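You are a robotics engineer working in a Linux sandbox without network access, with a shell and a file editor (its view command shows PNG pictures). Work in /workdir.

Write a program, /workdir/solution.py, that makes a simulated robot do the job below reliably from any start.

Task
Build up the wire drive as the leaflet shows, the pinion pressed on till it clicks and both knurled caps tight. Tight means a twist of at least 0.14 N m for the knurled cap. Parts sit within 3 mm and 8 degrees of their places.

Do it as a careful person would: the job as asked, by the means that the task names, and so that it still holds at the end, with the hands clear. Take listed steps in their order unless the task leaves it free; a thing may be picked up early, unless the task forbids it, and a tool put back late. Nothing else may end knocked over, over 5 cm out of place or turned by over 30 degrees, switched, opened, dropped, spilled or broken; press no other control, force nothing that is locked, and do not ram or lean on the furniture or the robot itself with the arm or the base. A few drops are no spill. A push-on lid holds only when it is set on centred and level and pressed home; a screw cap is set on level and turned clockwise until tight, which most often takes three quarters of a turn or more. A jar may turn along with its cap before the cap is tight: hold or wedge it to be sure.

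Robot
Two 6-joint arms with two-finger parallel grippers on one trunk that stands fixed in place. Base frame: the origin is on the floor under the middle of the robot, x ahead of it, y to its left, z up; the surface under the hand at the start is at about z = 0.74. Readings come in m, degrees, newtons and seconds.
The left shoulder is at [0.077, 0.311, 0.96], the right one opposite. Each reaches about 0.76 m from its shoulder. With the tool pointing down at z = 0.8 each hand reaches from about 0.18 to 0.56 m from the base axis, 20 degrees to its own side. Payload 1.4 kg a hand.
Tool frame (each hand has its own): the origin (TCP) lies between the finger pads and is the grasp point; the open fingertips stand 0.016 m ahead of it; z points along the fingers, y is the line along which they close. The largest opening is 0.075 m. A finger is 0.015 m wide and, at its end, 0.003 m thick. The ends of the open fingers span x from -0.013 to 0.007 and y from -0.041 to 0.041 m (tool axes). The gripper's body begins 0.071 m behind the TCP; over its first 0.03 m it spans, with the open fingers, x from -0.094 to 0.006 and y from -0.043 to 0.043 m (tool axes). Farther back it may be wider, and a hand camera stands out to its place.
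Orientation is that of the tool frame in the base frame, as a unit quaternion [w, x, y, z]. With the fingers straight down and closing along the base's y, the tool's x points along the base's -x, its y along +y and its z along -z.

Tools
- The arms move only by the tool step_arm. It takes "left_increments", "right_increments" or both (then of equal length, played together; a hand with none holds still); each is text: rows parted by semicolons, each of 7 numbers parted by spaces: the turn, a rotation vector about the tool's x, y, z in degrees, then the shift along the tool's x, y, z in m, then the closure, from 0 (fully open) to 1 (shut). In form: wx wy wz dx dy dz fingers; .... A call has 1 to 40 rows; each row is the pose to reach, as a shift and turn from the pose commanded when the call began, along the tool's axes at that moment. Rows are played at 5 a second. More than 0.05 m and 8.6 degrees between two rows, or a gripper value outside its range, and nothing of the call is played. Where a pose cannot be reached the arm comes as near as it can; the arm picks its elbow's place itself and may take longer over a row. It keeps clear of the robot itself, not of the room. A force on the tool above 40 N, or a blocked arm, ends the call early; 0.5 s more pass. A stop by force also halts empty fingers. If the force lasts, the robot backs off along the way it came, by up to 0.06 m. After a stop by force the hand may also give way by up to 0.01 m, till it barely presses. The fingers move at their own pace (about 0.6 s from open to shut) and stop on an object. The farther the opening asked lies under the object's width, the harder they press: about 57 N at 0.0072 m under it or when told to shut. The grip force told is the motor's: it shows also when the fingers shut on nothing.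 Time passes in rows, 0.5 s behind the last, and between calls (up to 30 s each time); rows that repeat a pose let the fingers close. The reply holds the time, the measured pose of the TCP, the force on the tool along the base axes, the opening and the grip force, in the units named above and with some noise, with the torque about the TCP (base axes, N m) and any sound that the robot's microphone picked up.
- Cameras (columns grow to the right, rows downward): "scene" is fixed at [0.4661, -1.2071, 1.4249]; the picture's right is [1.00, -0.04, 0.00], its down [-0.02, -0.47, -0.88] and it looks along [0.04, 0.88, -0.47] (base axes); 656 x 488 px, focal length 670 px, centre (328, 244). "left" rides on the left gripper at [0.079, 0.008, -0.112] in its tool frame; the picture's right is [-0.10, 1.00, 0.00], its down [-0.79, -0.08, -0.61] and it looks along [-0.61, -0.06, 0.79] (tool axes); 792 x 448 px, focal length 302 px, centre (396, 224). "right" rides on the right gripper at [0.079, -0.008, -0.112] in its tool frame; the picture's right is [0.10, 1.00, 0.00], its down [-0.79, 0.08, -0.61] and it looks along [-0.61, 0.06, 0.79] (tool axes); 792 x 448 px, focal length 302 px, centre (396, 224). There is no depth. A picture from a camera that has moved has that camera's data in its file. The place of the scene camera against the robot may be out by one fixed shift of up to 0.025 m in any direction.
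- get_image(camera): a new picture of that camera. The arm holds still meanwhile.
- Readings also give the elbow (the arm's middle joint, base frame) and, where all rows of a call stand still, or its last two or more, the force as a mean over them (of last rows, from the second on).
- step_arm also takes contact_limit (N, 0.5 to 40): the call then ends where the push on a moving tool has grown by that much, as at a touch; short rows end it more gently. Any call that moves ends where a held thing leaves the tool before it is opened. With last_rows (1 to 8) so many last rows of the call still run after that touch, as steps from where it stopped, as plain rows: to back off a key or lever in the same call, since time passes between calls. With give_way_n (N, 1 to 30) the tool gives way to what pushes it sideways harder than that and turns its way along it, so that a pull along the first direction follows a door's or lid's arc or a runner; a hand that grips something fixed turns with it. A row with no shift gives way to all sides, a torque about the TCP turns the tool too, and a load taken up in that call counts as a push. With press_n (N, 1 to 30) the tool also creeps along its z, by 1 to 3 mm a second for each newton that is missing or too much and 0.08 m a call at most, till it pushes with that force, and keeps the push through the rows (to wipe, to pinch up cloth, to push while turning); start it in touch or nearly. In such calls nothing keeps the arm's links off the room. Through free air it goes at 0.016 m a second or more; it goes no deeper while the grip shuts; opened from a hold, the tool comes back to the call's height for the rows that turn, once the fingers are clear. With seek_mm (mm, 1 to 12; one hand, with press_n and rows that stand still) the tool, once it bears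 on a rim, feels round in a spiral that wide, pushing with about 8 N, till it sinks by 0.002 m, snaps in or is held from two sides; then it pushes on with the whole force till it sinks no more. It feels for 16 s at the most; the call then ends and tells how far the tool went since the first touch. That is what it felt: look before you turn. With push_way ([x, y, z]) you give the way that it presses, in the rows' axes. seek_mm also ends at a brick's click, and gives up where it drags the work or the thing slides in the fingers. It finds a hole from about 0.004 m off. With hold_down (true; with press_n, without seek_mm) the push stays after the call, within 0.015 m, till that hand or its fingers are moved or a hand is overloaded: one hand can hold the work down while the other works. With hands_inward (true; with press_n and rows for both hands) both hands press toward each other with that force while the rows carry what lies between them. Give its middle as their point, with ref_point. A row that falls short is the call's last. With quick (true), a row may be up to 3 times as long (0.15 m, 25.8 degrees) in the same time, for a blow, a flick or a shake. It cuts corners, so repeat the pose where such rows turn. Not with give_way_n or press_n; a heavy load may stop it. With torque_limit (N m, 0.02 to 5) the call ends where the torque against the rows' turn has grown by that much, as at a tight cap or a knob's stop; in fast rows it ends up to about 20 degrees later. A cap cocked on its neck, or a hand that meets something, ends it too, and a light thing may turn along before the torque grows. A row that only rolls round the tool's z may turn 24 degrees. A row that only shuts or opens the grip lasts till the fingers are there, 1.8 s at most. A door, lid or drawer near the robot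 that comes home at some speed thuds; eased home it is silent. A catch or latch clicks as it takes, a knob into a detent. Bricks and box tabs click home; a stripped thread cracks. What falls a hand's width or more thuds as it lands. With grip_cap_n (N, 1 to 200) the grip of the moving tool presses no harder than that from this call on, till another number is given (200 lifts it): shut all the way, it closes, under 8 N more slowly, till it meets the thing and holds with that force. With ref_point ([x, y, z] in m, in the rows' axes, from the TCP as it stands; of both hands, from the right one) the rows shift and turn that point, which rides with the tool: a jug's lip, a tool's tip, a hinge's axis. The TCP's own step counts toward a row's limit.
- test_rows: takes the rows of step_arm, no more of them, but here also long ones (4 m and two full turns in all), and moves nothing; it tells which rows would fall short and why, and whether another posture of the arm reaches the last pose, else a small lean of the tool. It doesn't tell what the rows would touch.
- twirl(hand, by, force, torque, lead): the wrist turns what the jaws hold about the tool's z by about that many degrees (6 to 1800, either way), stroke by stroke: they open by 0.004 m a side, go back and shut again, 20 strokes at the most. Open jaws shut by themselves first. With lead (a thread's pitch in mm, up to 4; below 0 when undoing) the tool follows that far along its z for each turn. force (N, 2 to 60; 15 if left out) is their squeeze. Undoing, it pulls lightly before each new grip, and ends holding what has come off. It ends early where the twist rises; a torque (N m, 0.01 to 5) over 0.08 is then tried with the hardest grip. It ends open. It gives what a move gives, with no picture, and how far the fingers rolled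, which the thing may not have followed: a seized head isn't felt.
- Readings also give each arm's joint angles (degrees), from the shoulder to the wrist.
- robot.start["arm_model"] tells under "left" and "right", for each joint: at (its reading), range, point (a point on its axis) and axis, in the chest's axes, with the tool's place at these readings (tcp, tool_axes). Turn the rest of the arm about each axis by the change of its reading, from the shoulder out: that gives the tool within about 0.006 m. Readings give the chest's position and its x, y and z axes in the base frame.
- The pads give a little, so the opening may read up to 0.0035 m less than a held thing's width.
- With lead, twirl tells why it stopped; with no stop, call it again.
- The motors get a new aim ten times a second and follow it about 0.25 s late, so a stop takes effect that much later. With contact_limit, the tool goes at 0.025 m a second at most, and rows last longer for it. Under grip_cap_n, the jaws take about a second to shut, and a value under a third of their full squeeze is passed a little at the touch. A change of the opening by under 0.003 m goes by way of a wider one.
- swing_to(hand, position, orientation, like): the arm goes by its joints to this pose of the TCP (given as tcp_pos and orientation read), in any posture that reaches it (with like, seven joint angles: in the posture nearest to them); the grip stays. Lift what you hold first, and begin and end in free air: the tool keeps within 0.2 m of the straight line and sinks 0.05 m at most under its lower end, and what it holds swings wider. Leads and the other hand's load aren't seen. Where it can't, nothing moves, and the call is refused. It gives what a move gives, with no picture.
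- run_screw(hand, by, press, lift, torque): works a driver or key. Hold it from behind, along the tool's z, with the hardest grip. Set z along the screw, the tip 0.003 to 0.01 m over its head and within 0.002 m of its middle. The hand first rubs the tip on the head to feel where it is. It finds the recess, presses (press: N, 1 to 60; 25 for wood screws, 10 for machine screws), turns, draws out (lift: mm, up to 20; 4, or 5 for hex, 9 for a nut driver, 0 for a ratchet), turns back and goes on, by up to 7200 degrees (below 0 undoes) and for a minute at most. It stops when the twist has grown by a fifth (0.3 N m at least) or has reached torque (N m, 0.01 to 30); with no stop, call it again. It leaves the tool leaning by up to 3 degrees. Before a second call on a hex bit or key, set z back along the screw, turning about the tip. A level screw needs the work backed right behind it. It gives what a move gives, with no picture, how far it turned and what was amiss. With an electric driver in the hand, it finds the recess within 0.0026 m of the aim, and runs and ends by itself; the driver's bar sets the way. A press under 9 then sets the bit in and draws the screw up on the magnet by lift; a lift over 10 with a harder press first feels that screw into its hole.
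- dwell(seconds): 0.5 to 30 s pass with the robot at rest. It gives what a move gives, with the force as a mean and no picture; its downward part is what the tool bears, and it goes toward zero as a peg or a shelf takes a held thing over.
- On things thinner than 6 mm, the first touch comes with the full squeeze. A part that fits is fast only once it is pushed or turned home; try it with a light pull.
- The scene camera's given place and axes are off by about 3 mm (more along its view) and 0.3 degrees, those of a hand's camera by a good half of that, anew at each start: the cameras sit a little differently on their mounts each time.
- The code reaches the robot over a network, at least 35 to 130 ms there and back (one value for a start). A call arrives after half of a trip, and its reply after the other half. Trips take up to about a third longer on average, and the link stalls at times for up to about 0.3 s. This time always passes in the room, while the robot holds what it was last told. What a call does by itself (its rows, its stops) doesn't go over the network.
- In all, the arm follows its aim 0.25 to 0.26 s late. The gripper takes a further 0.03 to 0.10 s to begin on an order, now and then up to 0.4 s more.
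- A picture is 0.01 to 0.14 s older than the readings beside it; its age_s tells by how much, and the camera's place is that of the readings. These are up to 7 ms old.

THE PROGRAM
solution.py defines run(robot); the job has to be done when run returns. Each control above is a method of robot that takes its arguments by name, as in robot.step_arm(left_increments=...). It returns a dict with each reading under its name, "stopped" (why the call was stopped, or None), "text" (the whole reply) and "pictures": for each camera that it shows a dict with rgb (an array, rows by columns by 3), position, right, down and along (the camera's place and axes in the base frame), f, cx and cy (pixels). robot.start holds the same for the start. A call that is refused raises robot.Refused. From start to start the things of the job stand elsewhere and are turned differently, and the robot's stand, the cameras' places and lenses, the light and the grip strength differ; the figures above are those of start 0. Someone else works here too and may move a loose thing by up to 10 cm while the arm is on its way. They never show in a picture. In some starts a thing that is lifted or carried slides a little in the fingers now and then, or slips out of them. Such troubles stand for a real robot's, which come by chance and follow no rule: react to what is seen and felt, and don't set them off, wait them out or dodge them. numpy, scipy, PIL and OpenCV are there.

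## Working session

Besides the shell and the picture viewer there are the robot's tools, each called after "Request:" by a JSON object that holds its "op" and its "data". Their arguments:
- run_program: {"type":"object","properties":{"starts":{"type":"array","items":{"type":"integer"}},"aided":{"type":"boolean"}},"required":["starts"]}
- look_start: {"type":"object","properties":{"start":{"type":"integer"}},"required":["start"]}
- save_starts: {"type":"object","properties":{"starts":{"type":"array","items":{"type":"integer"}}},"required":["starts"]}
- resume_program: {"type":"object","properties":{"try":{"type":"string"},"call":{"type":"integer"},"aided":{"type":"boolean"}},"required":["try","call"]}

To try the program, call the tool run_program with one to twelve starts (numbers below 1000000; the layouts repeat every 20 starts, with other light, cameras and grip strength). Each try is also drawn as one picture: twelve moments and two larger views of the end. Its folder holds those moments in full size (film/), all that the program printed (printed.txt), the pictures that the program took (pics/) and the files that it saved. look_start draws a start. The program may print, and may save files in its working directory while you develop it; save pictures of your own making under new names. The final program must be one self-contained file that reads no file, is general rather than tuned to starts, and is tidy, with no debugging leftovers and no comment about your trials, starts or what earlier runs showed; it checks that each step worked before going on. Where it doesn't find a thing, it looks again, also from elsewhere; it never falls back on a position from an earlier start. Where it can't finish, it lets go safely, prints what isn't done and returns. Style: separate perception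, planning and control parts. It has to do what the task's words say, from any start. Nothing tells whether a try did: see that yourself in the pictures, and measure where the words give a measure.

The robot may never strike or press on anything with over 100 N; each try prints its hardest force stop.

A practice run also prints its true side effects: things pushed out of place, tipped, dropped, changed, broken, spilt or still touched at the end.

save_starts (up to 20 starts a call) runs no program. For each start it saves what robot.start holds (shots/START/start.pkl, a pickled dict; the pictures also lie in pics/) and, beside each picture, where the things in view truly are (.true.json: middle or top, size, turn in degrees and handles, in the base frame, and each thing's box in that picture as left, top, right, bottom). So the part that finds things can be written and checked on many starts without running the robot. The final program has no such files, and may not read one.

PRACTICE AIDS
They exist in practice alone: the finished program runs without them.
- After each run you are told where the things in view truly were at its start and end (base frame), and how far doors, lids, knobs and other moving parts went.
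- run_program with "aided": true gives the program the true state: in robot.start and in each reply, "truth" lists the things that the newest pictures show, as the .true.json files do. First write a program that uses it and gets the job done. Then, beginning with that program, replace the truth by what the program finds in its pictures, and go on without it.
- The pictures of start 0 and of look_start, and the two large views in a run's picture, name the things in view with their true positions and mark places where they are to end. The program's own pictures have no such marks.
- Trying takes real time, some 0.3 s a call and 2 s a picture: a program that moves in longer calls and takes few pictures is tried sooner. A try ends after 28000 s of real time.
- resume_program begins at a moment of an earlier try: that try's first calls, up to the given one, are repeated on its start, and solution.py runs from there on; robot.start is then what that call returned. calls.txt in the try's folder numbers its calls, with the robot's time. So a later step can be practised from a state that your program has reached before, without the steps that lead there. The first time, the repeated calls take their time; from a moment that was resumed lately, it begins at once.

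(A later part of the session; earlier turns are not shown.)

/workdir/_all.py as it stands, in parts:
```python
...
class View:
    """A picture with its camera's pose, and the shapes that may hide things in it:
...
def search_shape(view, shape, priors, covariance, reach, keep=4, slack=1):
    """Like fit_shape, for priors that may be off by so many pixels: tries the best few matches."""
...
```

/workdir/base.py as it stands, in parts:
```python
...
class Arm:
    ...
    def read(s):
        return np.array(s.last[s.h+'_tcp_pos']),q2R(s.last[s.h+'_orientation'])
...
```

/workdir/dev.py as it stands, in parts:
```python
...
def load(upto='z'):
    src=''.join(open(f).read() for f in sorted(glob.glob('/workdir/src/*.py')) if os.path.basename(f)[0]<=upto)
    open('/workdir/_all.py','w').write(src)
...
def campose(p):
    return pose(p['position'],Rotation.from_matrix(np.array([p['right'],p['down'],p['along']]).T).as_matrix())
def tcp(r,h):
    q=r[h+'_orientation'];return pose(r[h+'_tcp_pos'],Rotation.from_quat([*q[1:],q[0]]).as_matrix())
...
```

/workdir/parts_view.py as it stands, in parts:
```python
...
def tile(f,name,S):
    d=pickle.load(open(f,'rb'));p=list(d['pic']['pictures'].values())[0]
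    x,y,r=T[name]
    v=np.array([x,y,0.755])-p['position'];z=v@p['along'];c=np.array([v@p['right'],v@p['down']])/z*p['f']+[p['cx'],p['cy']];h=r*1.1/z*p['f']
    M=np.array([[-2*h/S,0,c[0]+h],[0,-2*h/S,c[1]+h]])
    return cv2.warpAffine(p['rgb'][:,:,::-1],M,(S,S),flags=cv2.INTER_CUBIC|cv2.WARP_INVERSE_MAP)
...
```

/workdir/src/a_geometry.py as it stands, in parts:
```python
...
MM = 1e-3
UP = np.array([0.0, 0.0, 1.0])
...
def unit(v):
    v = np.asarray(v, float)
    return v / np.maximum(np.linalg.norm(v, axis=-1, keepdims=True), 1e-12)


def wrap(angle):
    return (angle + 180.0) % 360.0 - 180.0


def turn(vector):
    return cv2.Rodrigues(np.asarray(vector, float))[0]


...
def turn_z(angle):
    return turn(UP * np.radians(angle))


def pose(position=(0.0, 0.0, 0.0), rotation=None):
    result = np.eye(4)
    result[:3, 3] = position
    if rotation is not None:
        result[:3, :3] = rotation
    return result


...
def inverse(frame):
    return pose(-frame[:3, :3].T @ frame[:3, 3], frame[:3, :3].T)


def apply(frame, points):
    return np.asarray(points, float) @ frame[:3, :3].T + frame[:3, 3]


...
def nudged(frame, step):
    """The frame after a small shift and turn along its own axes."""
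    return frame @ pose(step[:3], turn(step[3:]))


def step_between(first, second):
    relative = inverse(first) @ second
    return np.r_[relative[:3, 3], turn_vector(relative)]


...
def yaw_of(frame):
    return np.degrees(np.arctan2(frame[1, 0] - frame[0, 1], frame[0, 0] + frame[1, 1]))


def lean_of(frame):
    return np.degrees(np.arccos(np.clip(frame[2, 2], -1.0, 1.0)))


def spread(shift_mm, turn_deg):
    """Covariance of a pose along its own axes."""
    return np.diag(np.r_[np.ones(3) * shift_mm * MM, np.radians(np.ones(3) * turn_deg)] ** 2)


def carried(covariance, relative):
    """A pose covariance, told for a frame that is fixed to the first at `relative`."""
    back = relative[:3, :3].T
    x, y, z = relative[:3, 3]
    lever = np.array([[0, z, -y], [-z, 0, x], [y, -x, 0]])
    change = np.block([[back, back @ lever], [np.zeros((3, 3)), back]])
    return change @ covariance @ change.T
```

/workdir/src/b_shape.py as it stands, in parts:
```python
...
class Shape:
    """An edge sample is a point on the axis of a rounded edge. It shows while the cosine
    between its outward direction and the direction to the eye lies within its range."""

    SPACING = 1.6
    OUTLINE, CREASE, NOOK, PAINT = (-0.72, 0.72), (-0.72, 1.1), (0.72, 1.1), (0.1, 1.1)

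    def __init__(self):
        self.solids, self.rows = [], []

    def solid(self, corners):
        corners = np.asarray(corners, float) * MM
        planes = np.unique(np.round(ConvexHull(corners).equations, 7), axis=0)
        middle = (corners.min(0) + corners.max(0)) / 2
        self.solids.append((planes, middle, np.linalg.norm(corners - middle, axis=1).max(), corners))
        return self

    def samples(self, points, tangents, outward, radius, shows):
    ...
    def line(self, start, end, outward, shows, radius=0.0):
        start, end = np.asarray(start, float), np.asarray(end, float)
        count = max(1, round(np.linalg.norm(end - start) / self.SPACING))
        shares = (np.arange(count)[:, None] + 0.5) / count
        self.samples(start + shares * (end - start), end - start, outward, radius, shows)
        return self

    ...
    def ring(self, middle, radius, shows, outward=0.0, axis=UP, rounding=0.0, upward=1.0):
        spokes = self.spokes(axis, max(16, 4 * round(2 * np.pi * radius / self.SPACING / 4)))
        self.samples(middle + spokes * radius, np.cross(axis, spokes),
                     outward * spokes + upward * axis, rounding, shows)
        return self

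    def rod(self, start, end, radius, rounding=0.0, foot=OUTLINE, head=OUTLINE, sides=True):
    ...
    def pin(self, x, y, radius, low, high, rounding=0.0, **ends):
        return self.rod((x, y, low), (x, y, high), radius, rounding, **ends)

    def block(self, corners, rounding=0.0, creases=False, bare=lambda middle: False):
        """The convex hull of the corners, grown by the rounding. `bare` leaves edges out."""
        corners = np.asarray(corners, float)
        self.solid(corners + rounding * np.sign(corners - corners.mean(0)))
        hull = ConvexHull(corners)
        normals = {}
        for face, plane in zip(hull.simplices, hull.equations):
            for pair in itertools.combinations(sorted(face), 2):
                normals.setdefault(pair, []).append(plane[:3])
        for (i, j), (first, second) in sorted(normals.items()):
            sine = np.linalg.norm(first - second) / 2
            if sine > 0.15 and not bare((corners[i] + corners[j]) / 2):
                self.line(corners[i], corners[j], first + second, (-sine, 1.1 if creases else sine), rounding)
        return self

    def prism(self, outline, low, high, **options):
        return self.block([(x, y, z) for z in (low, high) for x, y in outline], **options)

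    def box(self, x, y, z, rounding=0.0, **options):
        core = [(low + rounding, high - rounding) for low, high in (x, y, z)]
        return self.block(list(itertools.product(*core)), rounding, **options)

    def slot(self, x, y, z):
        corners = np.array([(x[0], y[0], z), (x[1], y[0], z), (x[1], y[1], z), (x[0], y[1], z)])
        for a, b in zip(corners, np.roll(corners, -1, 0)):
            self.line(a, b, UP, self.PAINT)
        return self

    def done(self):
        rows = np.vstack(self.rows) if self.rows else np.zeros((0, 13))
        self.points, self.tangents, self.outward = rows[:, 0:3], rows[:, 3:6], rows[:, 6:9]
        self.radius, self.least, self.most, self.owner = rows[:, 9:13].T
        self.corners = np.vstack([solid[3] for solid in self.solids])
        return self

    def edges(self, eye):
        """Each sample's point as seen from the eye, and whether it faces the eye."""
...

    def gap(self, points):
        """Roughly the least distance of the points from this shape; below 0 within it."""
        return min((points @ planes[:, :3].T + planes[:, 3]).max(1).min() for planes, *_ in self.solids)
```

View /workdir/v/a.png

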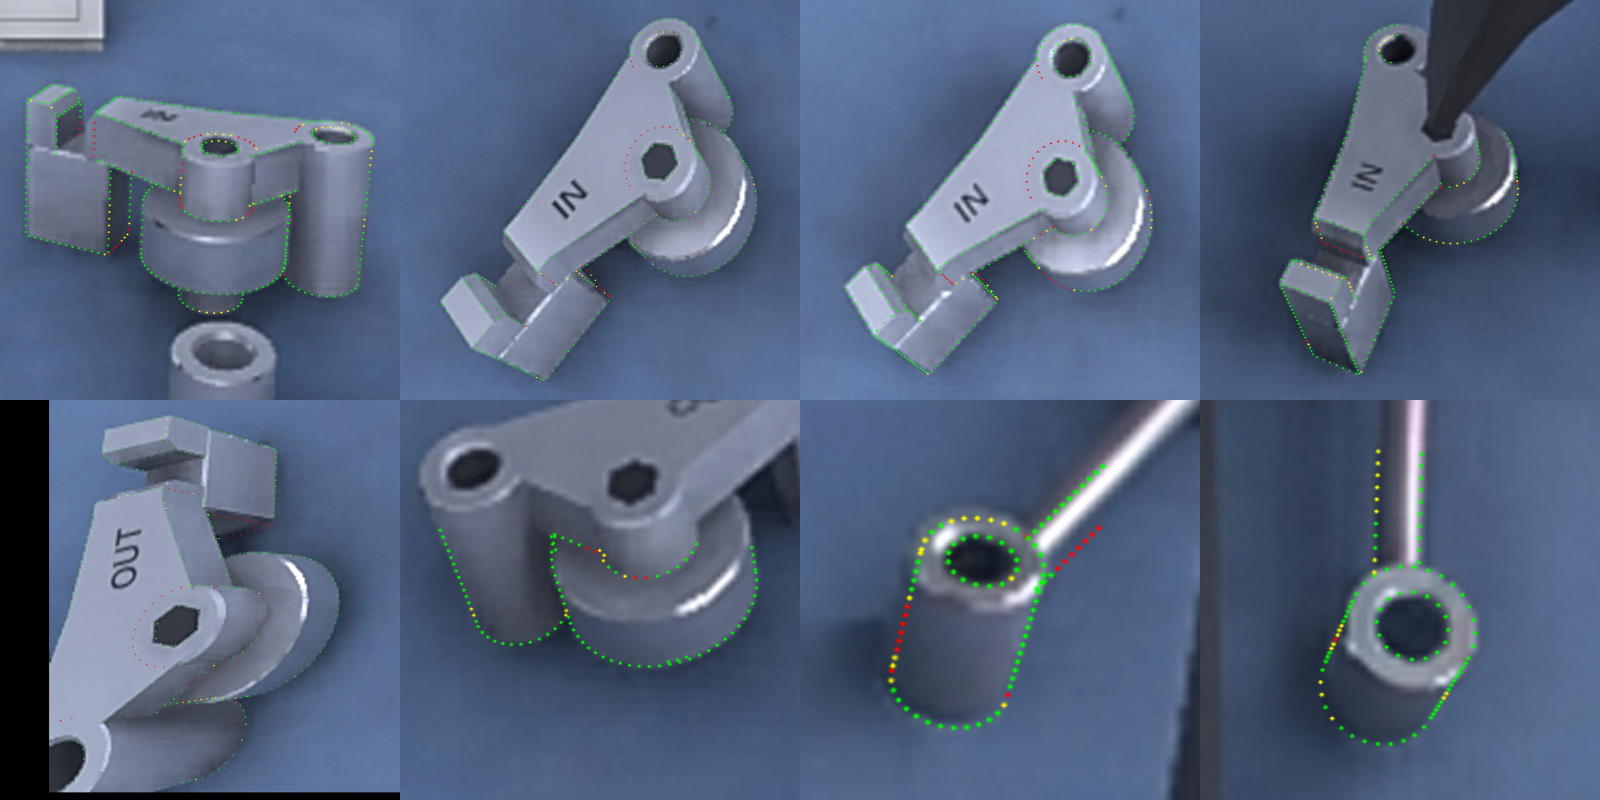

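```bash
cd /workdir; python kinfit.py | tail -8; python - <<'E'
import pickle
d=pickle.load(open('/workdir/runs/007_start0/fl1.pkl','rb'))
print({k:v for k,v in d['r'].items() if 'right' in k},d['r']['text'][:200]);print({k:v for k,v in d['pic']['pictures']['left'].items() if k!='rgb'})
E
python - <<'E'
import cv2,numpy as np
ims=[cv2.imread(f'/workdir/shots/{s}/pics/000_scene.png') for s in range(20)]
cv2.imwrite('/workdir/v/a.png',np.vstack([np.hstack([cv2.resize(i,(328,244),interpolation=cv2.INTER_AREA) for i in ims[k:k+5]]) for k in range(0,20,5)]))
E
```

```text
mg ('start10', 'right') rms [0.48 0.78 0.4  0.13 0.28 0.14]
mgb ('start0', 'left') rms [0.48 0.62 0.41 0.13 0.25 0.17] off [-1.43  0.34  0.77  0.72 -2.71  2.11] g [-0.   -0.05 -0.16 -0.84  1.09  0.  ] b [-0.08 -0.01  0.02  0.02 -0.06 -0.06] m [-1.63  1.15 -2.1  -0.18  0.02  0.1 ] pl [ 0.75 -0.59  0.75  0.    0.   -0.11]
mgb ('start0', 'right') rms [0.36 0.61 0.29 0.08 0.17 0.11] off [-1.2  -0.02 -0.55  1.5  -1.62 -1.17] g [ 0.    0.19  0.64  0.4   1.13 -0.  ] b [-0.06 -0.07  0.    0.02 -0.08 -0.06] m [-0.09  1.42 -3.72 -0.36  0.17  0.11] pl [-2.71 -1.41 -0.9   0.    0.   -0.35]
mgb ('start6', 'left') rms [0.59 0.68 0.59 0.13 0.16 0.16] off [ 0.14  0.84 -1.29  0.87  0.88  0.31] g [-0.   -0.12  0.72 -0.19  1.63 -0.  ] b [-0.1  -0.04  0.   -0.01 -0.06 -0.06] m [-3.94  1.77 -2.63  0.11 -0.18  0.2 ] pl [ 0.27 -0.15 -0.6   0.    0.   -0.47]
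mgb ('start6', 'right') rms [0.5  0.75 0.46 0.13 0.27 0.16] off [-0.81  0.4  -2.2   1.59 -1.26 -3.42] g [0.   0.1  1.57 0.13 1.97 0.  ] b [-0.06 -0.07 -0.01 -0.02 -0.06 -0.08] m [-1.82  0.93 -2.07 -0.14  0.15  0.14] pl [-0.72 -0.37 -0.4   0.    0.   -0.06]
mgb ('start10', 'left') rms [0.64 0.74 0.41 0.14 0.16 0.15] off [-0.71  1.8  -1.33  3.31 -0.48 -1.13] g [ 0.   -0.29  0.36  0.23  0.82 -0.  ] b [-0.08 -0.02  0.02 -0.01 -0.06 -0.07] m [-3.31  2.18 -2.49  0.13  0.07  0.25] pl [-2.37  1.79 -1.06  0.    0.    0.22]
mgb ('start10', 'right') rms [0.43 0.71 0.25 0.1  0.23 0.11] off [ 0.08 -0.26 -0.67  1.11  0.1  -3.23] g [0.   0.18 0.61 0.34 1.29 0.  ] b [-0.05 -0.04  0.02  0.01 -0.11 -0.06] m [-1.19  1.12 -0.18 -0.32  0.03 -0.  ] pl [-1.23 -0.67  0.07  0.    0.    0.07]
[0.11 0.06 0.1  0.07 0.1  0.08] [-0.05  0.01 -0.05  0.17 -0.04  0.09] [0.33 0.28 0.28 0.99 1.2  1.42]
{'right_tcp_pos': [0.4204, -0.0604, 0.9002], 'right_orientation': [0.027, -0.218, 0.976, 0.004], 'right_force': [-1.6, -0.7, -0.7], 'right_mean force': [-1.82, -1.17, -0.46], 'right_wrist_torque': [0.02, -0.01, -0.02], 'right_finger_gap': 0.0001, 'right_grasp_force': 41.7, 'right_joint angles': [33.1, 46.5, 0.0, 57.1, 73.4, 90.6, 7.8], 'right_elbow': [0.2383, -0.1852, 1.1446]} time_s: 55.2
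left_tcp_pos: [0.3995, 0.0697, 0.9308]
left_orientation: [0.313, 0.528, 0.758, -0.22]
left_force: [0.1, -0.6, -0.2]
left_mean force: [-0.54, 0.26, 0.68]
left_wrist_torque: [0.03, 0.03, 0.
{'position': array([0.3597, 0.1986, 0.9544]), 'right': array([0.9583, 0.2781, 0.066 ]), 'down': array([-0.027 , -0.1418,  0.9895]), 'along': array([ 0.2845, -0.9501, -0.1284]), 'f': 301.7, 'cx': 396.0, 'cy': 224.0, 'age_s': 0.036}
```

View /workdir/v/a.png

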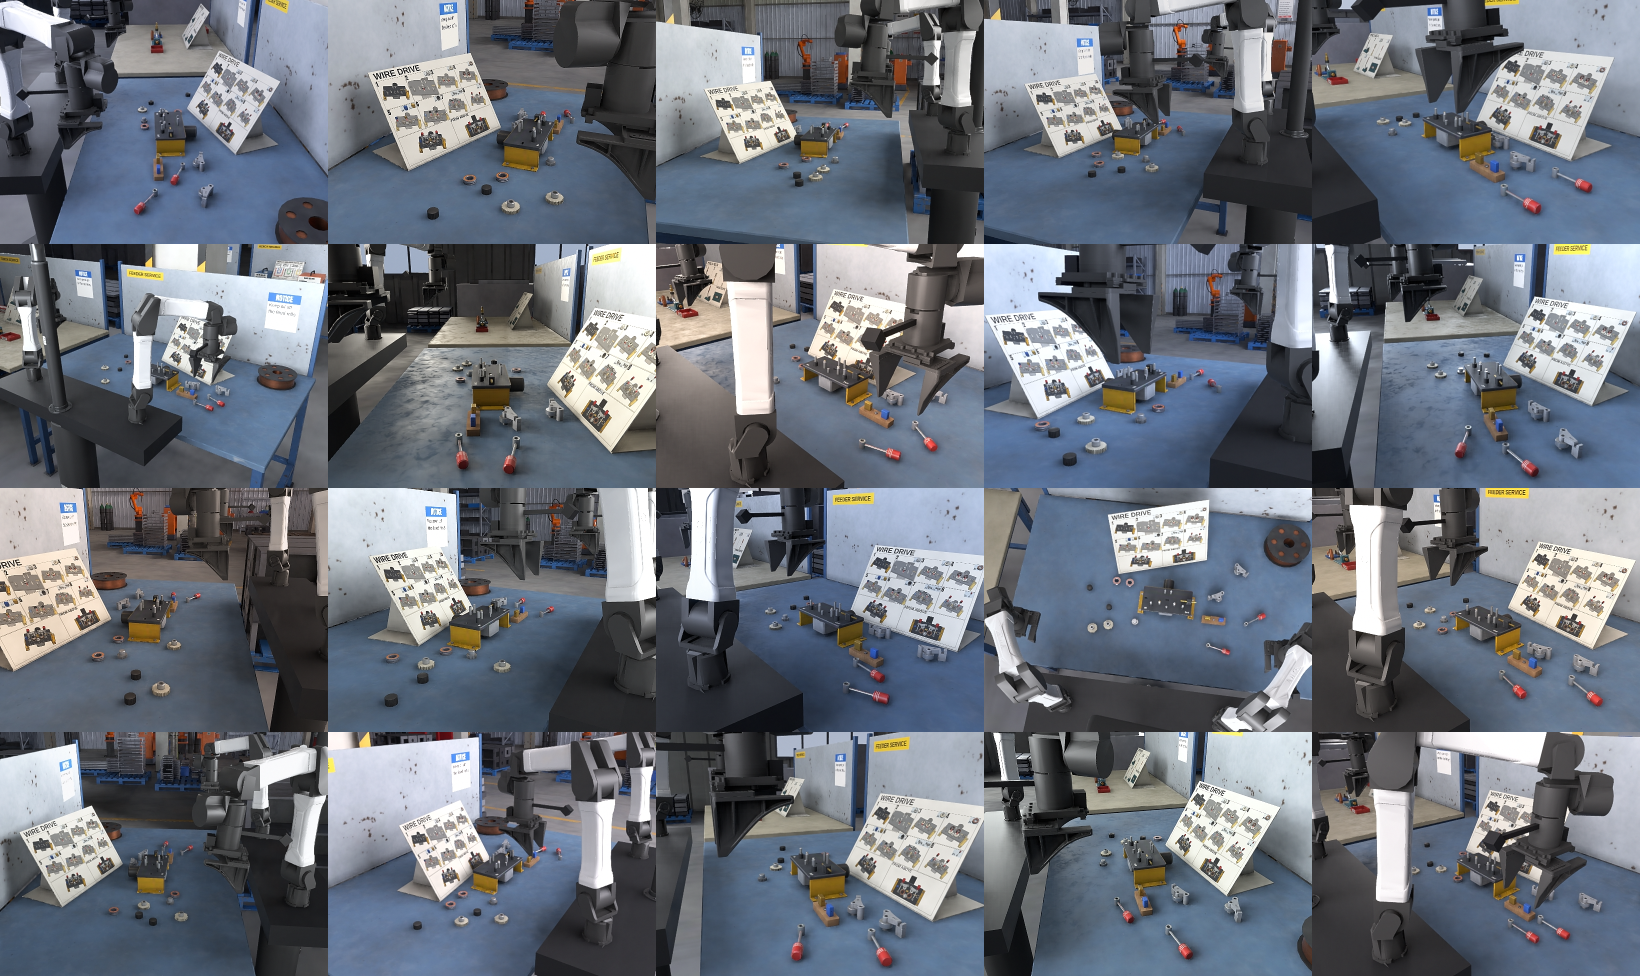

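```bash
cd /workdir; python - <<'E'
s=open('src/b_shape.py').read()
s=s.replace('''        self.solids, self.rows = [], []
''','''        self.solids, self.rows, self.cloud = [], [], np.zeros((0, 3))
''')
s=s.replace('''        planes = np.unique(np.round(ConvexHull(corners).equations, 7), axis=0)
        middle = (corners.min(0) + corners.max(0)) / 2
        self.solids.append((planes, middle, np.linalg.norm(corners - middle, axis=1).max(), corners))
        return self
''','''        hull = ConvexHull(corners)
        middle = (corners.min(0) + corners.max(0)) / 2
        self.solids.append((np.unique(np.round(hull.equations, 7), axis=0), middle,
                            np.linalg.norm(corners - middle, axis=1).max(), corners))
        ribs = [np.linspace(corners[i], corners[j], 2 + int(np.linalg.norm(corners[i] - corners[j]) / (4 * MM)))
                for i, j, _, _ in self.creases(hull)]
        self.cloud = np.unique(np.round(np.vstack([self.cloud] + ribs), 6), axis=0)
        return self

    @staticmethod
    def creases(hull):
        """Each edge of a hull: its two corners, its outward direction and the sine of half its bend."""
        normals = {}
        for face, plane in zip(hull.simplices, hull.equations):
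            for pair in itertools.combinations(sorted(face), 2):
                normals.setdefault(pair, []).append(plane[:3])
        edges = [(i, j, a + b, np.linalg.norm(a - b) / 2) for (i, j), (a, b) in sorted(normals.items())]
        return [edge for edge in edges if edge[3] > 0.15]
''')
s=s.replace('''        hull = ConvexHull(corners)
        normals = {}
        for face, plane in zip(hull.simplices, hull.equations):
            for pair in itertools.combinations(sorted(face), 2):
                normals.setdefault(pair, []).append(plane[:3])
        for (i, j), (first, second) in sorted(normals.items()):
            sine = np.linalg.norm(first - second) / 2
            if sine > 0.15 and not bare((corners[i] + corners[j]) / 2):
                self.line(corners[i], corners[j], first + second, (-sine, 1.1 if creases else sine), rounding)
''','''        for i, j, outward, sine in self.creases(ConvexHull(corners)):
            if not bare((corners[i] + corners[j]) / 2):
                self.line(corners[i], corners[j], outward, (-sine, 1.1 if creases else sine), rounding)
''')
s=s.replace('''        self.corners = np.vstack([solid[3] for solid in self.solids])
''','''        self.corners = np.vstack([solid[3] for solid in self.solids])
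        self.middle = (self.corners.min(0) + self.corners.max(0)) / 2
        self.size = np.linalg.norm(self.corners - self.middle, axis=1).max()
''')
s=s[:s.index('    def gap(self, points):')]+'''    def gap(self, points, enough):
        """Roughly the least distance of the points from this shape, up to `enough`."""
        least = enough
        for planes, middle, size, _ in self.solids:
            near = points[np.sum((points - middle) ** 2, axis=1) < (size + enough) ** 2]
            if len(near):
                least = min(least, (near @ planes[:, :3].T + planes[:, 3]).max(1).min())
        return least


def clearance(firsts, seconds, enough=8 * MM):
    """The least distance between two lists of (shape, pose), up to `enough`; below 0 if they overlap."""
    least = enough
    for (first, here), (second, there) in itertools.product(firsts, seconds):
        if np.linalg.norm(apply(here, first.middle) - apply(there, second.middle)) < first.size + second.size + enough:
            relative = inverse(here) @ there
            least = min(least, first.gap(apply(relative, second.cloud), enough),
                        second.gap(apply(inverse(relative), first.cloud), enough))
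    return least


'''
s=s.replace('''    def slot(self, x, y, z):''','''    def mass(self, x, y, z):
        """A box whose edges are not looked for."""
        return self.solid(list(itertools.product(x, y, z)))

    def slot(self, x, y, z):''')
s=s.replace("OUTLINE, CREASE, NOOK, PAINT = (-0.72, 0.72), (-0.72, 1.1), (0.72, 1.1), (0.1, 1.1)","OUTLINE, CREASE, NOOK, PAINT = (-0.72, 0.72), (-0.72, 1.1), (0.72, 1.1), (0.1, 1.1)")
open('src/b_shape.py','w').write(s)
E
cat > src/c_models.py <<'E'
# ----------------------------------------------------------------------------
# Models of the housing, the hand and the parts. The housing's origin lies on
# its plate between the two studs, x to the back and y to the inlet; a part's
# origin lies under its bore or body, with the axes that it has when fitted.
# ----------------------------------------------------------------------------

PLATE_HEIGHT = 70.8 * MM
HOLDER_HEIGHT = 18 * MM
FULL_OPENING = 75 * MM


def housing_shape():
    front, back, half, thickness, corner = -37.6, 72.7, 107.7, 10.0, 7
    shape = Shape().mass((front, back), (-half, half), (0, -thickness))
    for start, end, outward in (((front, corner - half), (front, half - corner), (-1, 0)),
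                                ((back, corner - half), (back, half - corner), (1, 0)),
                                ((front + corner, -half), (back - corner, -half), (0, -1)),
                                ((front + corner, half), (back - corner, half), (0, 1))):
        shape.line((*start, -0.3), (*end, -0.3), (*outward, 1), Shape.OUTLINE, 0.3)
        shape.line((*start, -thickness), (*end, -thickness), (*outward, -1), Shape.OUTLINE, 0.3)
    shape.slot((15.4, 22.2), (-7.2, 7.2), 0).slot((15.5, 22.1), (84.8, 99.2), 0)
    shape.pin(-14, 0, 3.9, 0, 14.9, 2.8, foot=Shape.NOOK)
    for side in (1, -1):
        shape.pin(0, side * 32, 4.9, 0, 23.9, 2.8, foot=Shape.NOOK).pin(0, side * 32, 4, 23.9, 29.7, 2.8, foot=None)
        shape.pin(-10, side * 68, 8, 0, 15, foot=Shape.NOOK, head=None)
        shape.pin(-10, side * 68, 4, 15, 35.6, 2.8, foot=Shape.NOOK)
        shape.pin(52, side * 13, 3.9, 0, 30.6, 2.8, foot=Shape.NOOK)
        shape.mass((front, back), (side * 102, side * 108), (-71, -thickness))
        shape.mass((front, back), (side * 108, side * 128), (-71, -63))
    shape.rod((18.8, -57, 16.7), (18.8, -123.7, 16.7), 2.5, 0.3).mass((8, 30), (-102, -82), (0, 26))
    return shape.mass((-38, 45), (-28, 28), (-62, -thickness)).mass((45, 125), (-27, 27), (-68, -12)).done()


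def finger_shape(side):
    """One finger, its inner face at y = 0. A section: z, back and front x, inner y, thickness there."""
    sections = ((15.5, -6.6, 5.3, 0, 3, 3), (-12.4, -29.6, 6.3, 0.6, 5, 7.1),
                (-36, -51, 7, 2.2, 8, 16.2), (-57, -75, 7, 2.2, 22, 27))
    rings = [np.array([(back, side * inner, z), (front, side * inner, z),
                       (back, side * thin, z), (front, side * thick, z)])
             for z, back, front, inner, thin, thick in sections]
    shape = Shape()
    for low, high in zip(rings, rings[1:]):
        shape.solid(np.vstack([low, high]))
        if high[0, 2] > -40:
            shape.line(low[3], high[3], (1, side, 0.3), Shape.OUTLINE)
        if high[0, 2] > -20:
            shape.line(low[0], high[0], (-1, -side, 0.5), Shape.OUTLINE)
            shape.line(low[0], low[1], (0, -side, 1), Shape.OUTLINE).line(low[1], low[3], (1, 0, 1), Shape.OUTLINE)
    return shape.mass((-94, 7), (0, side * 27), (-57, -68)).done()


HOUSING = housing_shape()
FINGERS = {side: finger_shape(side) for side in (1, -1)}
PALM = Shape().mass((-94, 7), (-55, 55), (-100, -61)).done()
WRIST = Shape().pin(-44, 0, 36, -205, -100, head=None, foot=None, sides=False).mass(
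    (68, 108), (-24, 24), (-140, -100)).mass((-10, 80), (-18, 18), (-140, -118)).done()
HOLDER = Shape().mass((-17, 17), (-20, 20), (-18, 0)).done()


def fingers_at(tool, opening):
    return [(shape, tool @ pose((0, side * opening / 2, 0))) for side, shape in FINGERS.items()]


def hand_at(tool, opening):
    return fingers_at(tool, opening) + [(PALM, tool), (WRIST, tool)]


def finger_pair(opening):
    """The outlines of both fingers as one shape, in the tool's frame."""
    shape = Shape().mass((-94, 7), (-55, 55), (-100, -57))
    for side, finger in FINGERS.items():
        shape.rows += [rows + np.r_[0, side * opening / 2, np.zeros(10), 1] for rows in finger.rows]
    return shape.done()


def pressure_arm_shape(side):
    def joined(middle):
        return abs(middle[1] - side * 26) < 0.5 or abs(middle[1]) < 6 or middle[0] < -16

    def on_seam(middle):
        return abs(middle[2] - 21) < 0.1

    x, y = -17.6, side * 19.4
    shape = Shape().pin(0, 0, 8.2, 0, 33, 0.3).ring((0, 0, 33), 4.5, Shape.PAINT)
    shape.pin(x, y, 6.7, 0, 9.2, head=None).pin(x, y, 15, 9.2, 20.7, 0.3)
    shape.pin(x, y, 7.4, 20.7, 33, foot=Shape.NOOK, head=None).ring((x, y, 33), 3.7, Shape.PAINT)
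    shape.prism([(a, side * b) for a, b in ((6.3, 5), (1.6, 26), (-19.3, 26), (-18.7, 12.6), (-6.5, 5.2))],
                22.2, 33, creases=True, bare=joined)
    shape.prism([(a, side * b) for a, b in ((1.6, 26), (-19.3, 26), (-12, 49.8), (-0.4, 49.8))],
                22.2, 33, creases=True, bare=lambda middle: abs(middle[1] - side * 26) < 0.5)
    shape.box((-12, -0.4), sorted((side * 45.7, side * 66.5)), (0, 21), creases=True, bare=on_seam)
    prong = ((66.5, 21), (66.5, 33), (61, 33), (59.1, 30.2), (59.1, 21))
    return shape.block([(a, side * b, z) for a in (-12, -0.4) for b, z in prong], creases=True, bare=on_seam).done()


def guide_shape(half):
    return Shape().box((-6, 6), (-half, half), (0, 24.5), 1.4).done()


class Hold:
    """A way to grip a part (mm): the point between the jaws, the jaws' yaws in the part's frame
    (None: any), the width gripped, the lowest height of the fingertips, and how far the
    jaws may open beyond the width."""

    def __init__(self, x, y, yaws, width, floor, play=16, cost=0.0):
        self.middle, self.yaws, self.cost = np.array([x, y]) * MM, yaws, cost
        self.width, self.floor, self.play = width * MM, floor * MM, play * MM


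class Kind:
    """A kind of part. `entry` is how far over its seat it is clear of its pin or slot, and
    `rest` how far over the bench its origin stands at the start."""

    def __init__(self, name, shape, holds, entry, is_round=False, rest=0.0):
        self.name, self.shape, self.holds, self.is_round = name, shape, holds, is_round
        self.entry, self.rest = entry * MM, rest
        self.height = shape.corners[:, 2].max()


def pressure_arm(name, side):
    holds = [Hold(-3, side * 21.6, [0], 59.7, 23.5, 3.5, 6),
             Hold(-11, side * 19.4, [side * -78, side * 102], 27.5, 23.5),
             Hold(-8.5, side * 9.4, [side * 42, side * -138], 41.8, 23.5, 12, 3)]
    return Kind(name, pressure_arm_shape(side), holds, 31)


PINION = Kind("pinion", Shape().pin(0, 0, 12.8, 0, 9.5).pin(0, 0, 8.7, 9.5, 21, 1.5, foot=Shape.NOOK).done(),
              [Hold(0, 0, None, 17.4, 11.5)], 15, True)
GEAR = Kind("drive gear", Shape().pin(0, 0, 21, 0, 9.3).pin(0, 0, 8.9, 9.3, 22, 0.9, foot=Shape.NOOK)
            .ring((0, 0, 22), 4.9, Shape.PAINT).done(), [Hold(0, 0, None, 17.8, 11.5)], 30, True)
ROLL = Kind("feed roll", Shape().pin(0, 0, 18.5, 0, 12, 1.4).ring((0, 0, 12), 12.9, Shape.PAINT)
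            .ring((0, 0, 12), 16, Shape.PAINT).done(), [Hold(0, 0, None, 37, 2.5, 14)], 20, True)
CAP = Kind("knurled cap", Shape().pin(0, 0, 13, 0, 17, 1.8).done(), [Hold(0, 0, None, 26, 4)], 8, True)
BLUE_GUIDE, BRASS_GUIDE = (
    Kind(name, guide_shape(half), [Hold(0, 0, [0, 180], 2 * half, 12), Hold(0, 0, [90, -90], 12, 12)], 8,
         rest=HOLDER_HEIGHT) for name, half in (("blue wire guide", 10), ("brass wire guide", 11)))
INLET_ARM, OUTLET_ARM = pressure_arm("inlet pressure arm", 1), pressure_arm("outlet pressure arm", -1)
TENSIONER = Kind("tensioner", Shape().pin(0, 0, 8, 0, 22, 0.5).ring((0, 0, 22), 4.5, Shape.PAINT)
                 .rod((8, 0, 11), (64, 0, 11), 3.1, foot=None, head=None).rod((64, 0, 11), (97, 0, 11), 11, 2).done(),
                 [Hold(34, 0, [0, 180], 6.2, 4), Hold(0, 0, range(-60, 61, 10), 16, 8, cost=6)], 21)

# The leaflet's steps: a kind of part, and where its origin sits on the housing (mm).
STEPS = [(PINION, (-14, 0, 0)), (GEAR, (0, 32, 0)), (GEAR, (0, -32, 0)), (ROLL, (0, 32, 10)), (ROLL, (0, -32, 10)),
         (BLUE_GUIDE, (18.8, 92, 0)), (BRASS_GUIDE, (18.8, 0, 0)), (CAP, (0, 32, 22)), (CAP, (0, -32, 22)),
         (INLET_ARM, (52, 13, 0)), (OUTLET_ARM, (52, -13, 0)), (TENSIONER, (-10, 68, 15)), (TENSIONER, (-10, -68, 15))]


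E
cat > src/f_chain.py <<'E'
# ----------------------------------------------------------------------------
# The arms' kinematics, and their calibration against the housing.
# Joint angles are in radians here.
# ----------------------------------------------------------------------------

def tool_rotation(yaw, tilt, lean=0.0):
    """Fingers down, then tilted so that they point ahead, leaned sideways, and turned to the yaw."""
    return turn_z(yaw) @ turn((np.radians(lean), 0, 0)) @ turn((0, -np.radians(tilt), 0)) @ np.diag([-1.0, 1.0, -1.0])


class Chain:
    """One arm's joints. Every method takes one posture or an array of them."""

    USED = [0, 1, 3, 4, 5, 6]
    ELBOW = 2

    def __init__(self, start, side):
        model = start["arm_model"][side]
        chest = pose(start["chest position"], Rotation.from_matrix(np.transpose(start["chest axes"])).as_matrix())
        self.rest = np.radians(model["at"])[self.USED]
        self.low, self.high = np.radians(model["range"])[self.USED].T
        self.axes = unit(np.array(model["axis"])[self.USED]) @ chest[:3, :3].T
        self.points = apply(chest, model["point"])[self.USED]
        self.end = chest @ pose(model["tcp"], Rotation.from_matrix(np.transpose(model["tool_axes"])).as_matrix())
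        self.twists = np.zeros((6, 4, 4))
        self.twists[:, :3, :3] = np.cross(np.eye(3)[None], self.axes[:, None])
        self.twists[:, :3, 3] = -np.cross(self.axes, self.points)
        self.shoulder = self.points[0]

    def forward(self, angles):
        """The tool's pose, and each joint's axis and a point on it."""
        change = (np.asarray(angles) - self.rest)[..., None, None]
        moves = np.eye(4) + np.sin(change) * self.twists + (1 - np.cos(change)) * (self.twists @ self.twists)
        for joint in range(1, 6):
            moves[..., joint, :, :] = moves[..., joint - 1, :, :] @ moves[..., joint, :, :]
        axes = (moves[..., :3, :3] @ self.axes[..., None])[..., 0]
        points = (moves[..., :3, :3] @ self.points[..., None])[..., 0] + moves[..., :3, 3]
        return moves[..., 5, :, :] @ self.end, axes, points

    def tool(self, angles):
        return self.forward(angles)[0]

    def solve(self, targets, guess=None):
        """The postures for an array of tool poses, and which of them were reached."""
        targets, lever = np.asarray(targets), 0.2
        if guess is None:
            offset = targets[:, :2, 3] - self.shoulder[:2]
            bearing = np.arctan2(offset[:, 1], offset[:, 0])
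            heading = np.arctan2(-targets[:, 0, 1], targets[:, 1, 1])
            guess = np.tile(np.radians([0.0, 45, 70, 55, 90, 0]), (len(targets), 1))
            guess[:, 0], guess[:, 5] = bearing, np.radians(wrap(np.degrees(bearing - heading)))
        angles = np.broadcast_to(guess, (len(targets), 6)).copy()
        for _ in range(25):
            tools, axes, points = self.forward(angles)
            twist = Rotation.from_matrix(targets[:, :3, :3] @ tools[:, :3, :3].transpose(0, 2, 1)).as_rotvec()
            miss = np.c_[targets[:, :3, 3] - tools[:, :3, 3], lever * twist]
            if np.abs(miss).max() < 1e-6:
                break
            rates = np.concatenate([np.cross(axes, tools[:, None, :3, 3] - points), lever * axes], axis=2)
            step = np.linalg.solve(rates @ rates.transpose(0, 2, 1) + 2e-5 * np.eye(6), rates @ miss[..., None])[..., 0]
            angles += step / np.maximum(1.0, np.abs(step).max(1, keepdims=True) / 0.35)
            angles[:, self.ELBOW] = np.maximum(angles[:, self.ELBOW], np.radians(24))
        return angles, np.abs(miss).max(1) < 1e-4

    def room(self, angles):
        """How many degrees a posture keeps from the joints' limits and from a straight elbow."""
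        limits = np.minimum(angles - self.low, self.high - angles).min(-1)
        return np.minimum(np.degrees(limits), np.degrees(angles[..., self.ELBOW]) - 30)

    def loads(self, angles):
        """The joints' torques under the arm's own weight, in N m."""
        tool, axes, points = self.forward(angles)
        centres = np.array([(points[1] + points[2]) / 2, (points[2] + points[3]) / 2, (points[3] + points[4]) / 2,
                            points[5], points[5] + 0.06 * tool[:3, 2]])
        weights = np.outer([1.4, 1.0, 0.45, 0.4, 0.6], -9.81 * UP)
        return np.array([np.cross(centres - points[j], weights)[max(j - 1, 0):].sum(0) @ axes[j] for j in range(6)])


class Calibration:
    """Estimates the housing's pose together with how each arm differs from its readings: an offset
    and a sag under load for each joint, and a shift of the tool."""

    MEAN = np.r_[np.zeros(6), np.radians([0, 0, 0.1, 0.05, 0.25, 0]), np.zeros(3)]
    DEVIATION = np.r_[np.radians([1.5, 1.5, 1.5, 2.5, 2.5, 3]), np.radians([1e-3, 0.06, 0.15, 0.2, 0.2, 1e-3]),
                      np.full(3, 2 * MM)]
    PLAY = spread(0.6, 0.18)

    def __init__(self, chains):
        self.chains, self.sightings = chains, []
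        self.columns = {side: np.arange(15) + 15 * i for i, side in enumerate(chains)}
        self.errors = np.tile(self.MEAN, 2)
        self.housing = None
        self.covariance = np.diag(np.r_[np.tile(self.DEVIATION, 2), np.ones(6)] ** 2)

    def offsets(self, side, loads):
        errors = self.errors[self.columns[side]]
        return errors[:6] + errors[6:12] * loads

    def shift(self, side):
        return pose(self.errors[self.columns[side]][12:])

    def tool(self, side, angles, loads=None):
        """The tool's true pose at these readings, and how it changes with the errors."""
        loads = self.chains[side].loads(angles) if loads is None else loads
        tool, axes, points = self.chains[side].forward(angles + self.offsets(side, loads))
        tool = tool @ self.shift(side)
        joints = np.vstack([(np.cross(axes, tool[:3, 3] - points) @ tool[:3, :3]).T, (axes @ tool[:3, :3]).T])
        rates = np.zeros((6, 36))
        rates[:, self.columns[side]] = np.hstack([joints, joints * loads, np.eye(6, 3)])
        return tool, rates

    def readings_for(self, side, tools, guess=None):
        """The joint readings at which the tool truly stands at these poses, and which can be reached."""
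        chain = self.chains[side]
        angles, reached = chain.solve(np.asarray(tools) @ inverse(self.shift(side)), guess)
        return angles - self.offsets(side, chain.loads(angles[len(angles) // 2])), reached

    def doubt(self, side, angles, frame):
        """The covariance of a pose that is fixed to the housing, as seen from the tool."""
        tool, rates = self.tool(side, angles)
        rates = carrier(inverse(tool) @ frame) @ rates
        if self.housing is not None:
            rates[:, 30:] = -carrier(inverse(self.housing) @ frame)
        return rates @ self.covariance @ rates.T + carried(self.PLAY, inverse(tool) @ frame)

    def add(self, side, angles, seen, covariance):
        """Takes in the housing's pose as seen in the tool's frame."""
        weight = np.linalg.inv(4 * covariance + carried(self.PLAY, seen))
        self.sightings.append((side, angles, self.chains[side].loads(angles), seen, weight))
        if self.housing is None:
            self.housing = self.tool(side, angles)[0] @ seen
        stiffness = np.r_[np.tile(self.DEVIATION, 2), 1, 1, 1, np.radians([0.05, 0.05]), 1] ** -2
        for _ in range(3 if len(self.sightings) < 8 else 1):
            information = np.diag(stiffness)
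            tilt = np.cross(UP, self.housing[2, :3])
            pull = stiffness * np.r_[np.tile(self.MEAN, 2) - self.errors, 0, 0, 0, tilt[:2], 0]
            for hand, posture, loads, sight, weight in self.sightings:
                tool, rates = self.tool(hand, posture, loads)
                rates = carrier(sight) @ rates
                rates[:, 30:] = -np.eye(6)
                information += rates.T @ weight @ rates
                pull -= rates.T @ weight @ step_between(self.housing, tool @ sight)
            self.covariance = np.linalg.inv(information)
            step = self.covariance @ pull
            self.errors, self.housing = self.errors + step[:30], nudged(self.housing, step[30:])

    def bench(self):
        return self.housing[2, 3] - PLATE_HEIGHT


E
python - <<'E'
s=open('/workdir/src/a_geometry.py').read()
s=s[:s.index('def carried(')]+'''def carrier(relative):
    """Turns a small step of one frame into that of a frame fixed to it at `relative`."""
    back = relative[:3, :3].T
    x, y, z = relative[:3, 3]
    lever = np.array([[0, z, -y], [-z, 0, x], [y, -x, 0]])
    return np.block([[back, back @ lever], [np.zeros((3, 3)), back]])


def carried(covariance, relative):
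    return carrier(relative) @ covariance @ carrier(relative).T


'''
open('/workdir/src/a_geometry.py','w').write(s)
E
cat > t2.py <<'E'
from dev import *
np.set_printoptions(precision=2,suppress=True,linewidth=200)
for run in('start0','start6','start10'):
    st=pickle.load(open(f'runs/005_{run}/start.pkl','rb'))
    ch={h:Chain(st,h) for h in('left','right')};C=Calibration(ch);mount={};given={}
    for h in ch:
        p=st['pictures'][h];v=View(p,campose(p));T=tcp(st,h);given[h]=inverse(T)@v.camera
        f=search_shape(v,finger_pair(st[h+'_finger_gap']),[T],carried(spread(1.5,0.05),inverse(v.camera)@T),10,3,2)
        mount[h]=inverse(f.frame)@v.camera;print(h,'mount',round(f.score,2),step_between(T,f.frame)[:3]*1e3)
    E=[];t0=time.time()
    for f in sorted(glob.glob(f'runs/005_{run}/[lr]*[0-9].pkl')):
        d=pickle.load(open(f,'rb'));h,p=list(d['pic']['pictures'].items())[0]
        q,ok=ch[h].solve([campose(p)@inverse(given[h])]);q=q[0]
        T=C.tool(h,q)[0];v=View(p,T@mount[h],[(s,fr,0.0015) for s,fr in hand_at(T,d['r'][h+'_finger_gap'])[:3]])
        H=C.housing if C.housing is not None else pose((0.5176,-0.052,0.8108))
        cov=C.doubt(h,q,H)+spread(3,1)
        ft=search_shape(v,HOUSING,[H],cov,40 if len([s for s in C.sightings if s[0]==h])<3 else 12,3,2)
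        if ft.score>0.68:
            E.append(step_between(H,ft.frame)*np.r_[[1e3]*3,[57.3]*3]);C.add(h,q,inverse(T)@ft.frame,ft.covariance)
        else:print('low',ft.score)
    E=np.array(E);print(run,len(E),time.time()-t0,'median abs innovation',np.median(abs(E),0),np.percentile(abs(E),90,axis=0));print(C.housing[:3,3]*1e3,yaw_of(C.housing),lean_of(C.housing));print(C.errors.reshape(2,15)*np.r_[[57.3]*12,[1e3]*3])
E
python t2.py
```

```text
left mount 0.92 [-0.18 -0.6  -1.27]
right mount 0.95 [ 0.32 -0.16  1.6 ]
start0 44 9.757094144821167 median abs innovation [0.53 0.56 0.49 0.09 0.12 0.13] [1.36 1.83 1.21 0.21 0.53 0.33]
[515.56 -56.84 811.33] -0.7689146480825313 0.04701052329800899
[[-0.85 -0.53  0.39  0.66 -2.6   1.93  0.    0.01  0.08  0.09  0.26  0.    0.44 -1.93  0.24]
 [-1.61 -0.62 -0.4   1.49 -1.7  -1.21  0.    0.04  0.16  0.08  0.17  0.    1.02  0.53 -2.08]]
left mount 0.91 [0.14 3.29 1.66]
right mount 0.94 [1.29 2.1  0.43]
start6 44 9.797066926956177 median abs innovation [0.59 0.7  0.62 0.1  0.12 0.13] [1.14 2.08 1.45 0.28 0.43 0.38]
[514.96 -53.69 809.22] -0.5623409485565184 0.039221746271134394
[[ 0.57  0.15 -0.48  0.95  1.04  0.35  0.   -0.    0.08  0.12  0.38 -0.    1.15 -0.88  1.07]
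 [-0.79 -0.2  -0.64  1.37 -1.22 -2.93  0.    0.02  0.16  0.11  0.36 -0.    2.23  0.73 -0.68]]
left mount 0.89 [-1.59  1.49  2.2 ]
right mount 0.96 [ 1.18 -0.13 -0.85]
low 0.38412427132049526
start10 43 9.543868064880371 median abs innovation [0.5  0.83 0.47 0.09 0.11 0.11] [1.61 2.01 1.19 0.21 0.49 0.31]
[514.05 -47.25 808.93] 0.5198176571411035 0.037153178360422895
[[-0.74  0.65 -0.37  3.31 -0.24 -0.98  0.   -0.01  0.05  0.11  0.31  0.   -0.84 -1.29  0.6 ]
 [ 0.76 -0.25 -0.53  0.81  0.21 -3.09  0.    0.02  0.15  0.08  0.27  0.    0.1  -0.97 -0.27]]
```

```bash
cd /workdir; grep -h "err mm" runs/005_start6/log.txt | sed 's/.*err mm//; s/q .*//' | awk 'NR%3==0' | head -24; grep "##" runs/007_start0/log.txt | cut -c1-100 | head -48
```

```text
## arrive cmd [0. 0. 0.] read [-0.5  0.9  0.7] [-3.5, -3.1, -0.5] [0.01, 0.0, -0.01]
## dwell cmd [0. 0. 0.] read [-0.4  1.   0.8] [-3.3, -1.4, -1.0] [0.03, -0.01, -0.06]
## dwell cmd [0. 0. 0.] read [-0.4  1.1  0.8] [-3.5, -1.9, -1.3] [-0.04, 0.04, -0.02]
## dwell cmd [0. 0. 0.] read [-0.4  1.1  0.8] [-2.2, -1.2, -0.4] [0.0, -0.01, 0.02]
## dwell cmd [0. 0. 0.] read [-0.3  1.1  0.8] [-3.0, -2.0, 0.2] [0.0, -0.01, 0.0]
## ax0 0.5 cmd [0.5 0.  0. ] read [-0.3  1.1  0.8] [-2.4, -0.8, 0.1] [0.01, -0.04, 0.0]
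## ax0 0.5 cmd [1. 0. 0.] read [0.8 1.  0.8] [-2.9, -2.6, -0.3] [-0.02, 0.0, 0.02]
## ax0 1 cmd [2. 0. 0.] read [0.9 1.  0.9] [-2.8, -1.2, -1.2] [0.03, -0.02, 0.0]
## ax0 1 cmd [3. 0. 0.] read [2.8 1.6 1. ] [-4.1, -1.0, -0.4] [-0.02, -0.04, -0.01]
## ax0 -0.5 cmd [2.5 0.  0. ] read [2.9 1.6 1. ] [-2.9, -2.0, -0.7] [0.01, -0.02, 0.01]
## ax0 -0.5 cmd [2. 0. 0.] read [2.8 1.8 1.2] [-0.3, -0.2, 0.4] [-0.02, -0.01, 0.02]
## ax0 -1 cmd [1. 0. 0.] read [ 0.9  1.4 -0.7] [2.2, 1.3, 0.9] [0.01, -0.01, -0.01]
## ax0 -1 cmd [0. 0. 0.] read [-1.2  0.8 -2.6] [4.3, 2.9, -0.1] [0.0, 0.04, 0.0]
## ax0 -1 cmd [-1.  0.  0.] read [-2.7  0.2 -2.7] [4.1, 1.3, -0.2] [0.01, -0.01, 0.0]
## ax0 -1 cmd [-2.  0.  0.] read [-2.8  0.2 -2.7] [3.4, 1.3, 0.3] [0.0, 0.04, 0.04]
## ax0 2 cmd [0. 0. 0.] read [-1.3  1.2 -0.8] [-3.7, -1.1, -1.0] [0.01, -0.03, -0.02]
## ax1 0.5 cmd [0.  0.5 0. ] read [-1.2  1.2 -0.6] [-1.1, -0.5, -0.6] [0.02, 0.02, -0.01]
## ax1 0.5 cmd [0. 1. 0.] read [-0.2  1.6  0.5] [-3.1, -1.2, -0.6] [0.0, -0.05, -0.01]
## ax1 1 cmd [0. 2. 0.] read [0.3 2.9 0.6] [-3.5, -1.6, 0.1] [0.04, 0.01, 0.0]
## ax1 1 cmd [0. 3. 0.] read [0.7 4.2 0.7] [-4.0, -2.0, 0.1] [0.04, 0.0, 0.03]
## ax1 -0.5 cmd [0.  2.5 0. ] read [0.7 4.2 0.9] [-3.1, -1.8, -0.6] [0.06, 0.0, 0.01]
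## ax1 -0.5 cmd [0. 2. 0.] read [-0.3  3.  -0.6] [1.9, 0.6, 1.0] [0.03, -0.01, 0.06]
## ax1 -1 cmd [0. 1. 0.] read [-1.4  1.9 -2.5] [4.3, 1.5, 0.6] [0.02, 0.01, 0.01]
## ax1 -1 cmd [0. 0. 0.] read [-1.6  0.7 -2.3] [3.1, 1.5, 0.1] [0.04, 0.01, -0.02]
## ax1 -1 cmd [ 0. -1.  0.] read [-2.1 -0.2 -2.7] [3.2, 1.9, -0.1] [0.02, 0.02, -0.03]
## ax1 -1 cmd [ 0. -2.  0.] read [-1.9 -1.  -2.9] [1.7, 1.3, -0.4] [0.01, 0.01, 0.01]
## ax1 2 cmd [0. 0. 0.] read [0.  1.5 0.2] [-3.7, -1.3, -0.8] [0.0, 0.01, 0.03]
## ax2 0.5 cmd [0.  0.  0.5] read [0.1 1.4 0.5] [-1.8, -2.1, -0.7] [0.02, 0.01, -0.02]
## ax2 0.5 cmd [0. 0. 1.] read [0.1 1.4 0.5] [-1.2, -1.0, -1.0] [-0.01, -0.02, -0.04]
## ax2 1 cmd [0. 0. 2.] read [-0.2  1.5  1.4] [-2.3, -1.6, -0.3] [-0.02, -0.01, 0.01]
## ax2 1 cmd [0. 0. 3.] read [0.  1.2 2.3] [-1.8, -1.4, 0.0] [0.02, -0.03, 0.02]
## ax2 -0.5 cmd [0.  0.  2.5] read [0.1 1.2 2.4] [-1.3, -1.2, -0.7] [0.02, -0.01, -0.02]
## ax2 -0.5 cmd [0. 0. 2.] read [0.1 1.1 2.2] [-0.9, 0.1, -0.1] [-0.01, -0.02, -0.01]
## ax2 -1 cmd [0. 0. 1.] read [0.1 1.1 2.1] [-0.1, -0.5, 0.1] [0.06, 0.0, 0.0]
## ax2 -1 cmd [0. 0. 0.] read [-1.7  0.7 -1.2] [3.0, 1.7, 0.9] [0.0, 0.02, 0.01]
## ax2 -1 cmd [ 0.  0. -1.] read [-2.1  0.5 -2.3] [1.5, 1.2, 0.2] [0.01, 0.02, 0.01]
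## ax2 -1 cmd [ 0.  0. -2.] read [-1.6  0.4 -2.6] [0.3, -0.3, -0.4] [0.02, 0.03, -0.03]
## ax2 2 cmd [0. 0. 0.] read [-1.2  0.9 -2.1] [-1.3, -1.0, -0.3] [-0.01, -0.01, 0.01]
## down cmd [ 0.  0. -3.] read [-1.5  0.3 -4.1] [-2.1, -1.5, 0.0] [-0.03, -0.02, 0.02]
## down cmd [ 0.  0. -6.] read [-1.2  0.5 -6.5] [1.7, 1.2, 0.4] [-0.01, 0.03, 0.01]
## down cmd [ 0.  0. -9.] read [-0.6  0.3 -8.8] [0.7, 1.1, 0.6] [0.0, 0.03, 0.01]
## down cmd [  0.   0. -12.] read [ -0.7   0.4 -10.7] [0.5, 0.9, 0.5] [0.03, 0.03, -0.02]
## down cmd [  0.   0. -15.] read [ -0.4   0.8 -13.6] [-0.1, 0.2, -0.3] [0.02, 0.02, 0.03]
## dwell cmd [  0.   0. -15.] read [ -0.4   0.8 -13.7] [0.1, -0.3, 1.6] [0.0, 0.02, -0.01]
## dwell cmd [  0.   0. -15.] read [ -0.5   0.8 -13.7] [0.2, -0.2, -0.6] [-0.01, 0.03, 0.02]
## dwell cmd [  0.   0. -15.] read [ -0.5   0.8 -13.8] [0.2, 1.0, 1.1] [0.01, 0.03, -0.01]grep: runs/005_start6/log.txt: No such file or directory
```

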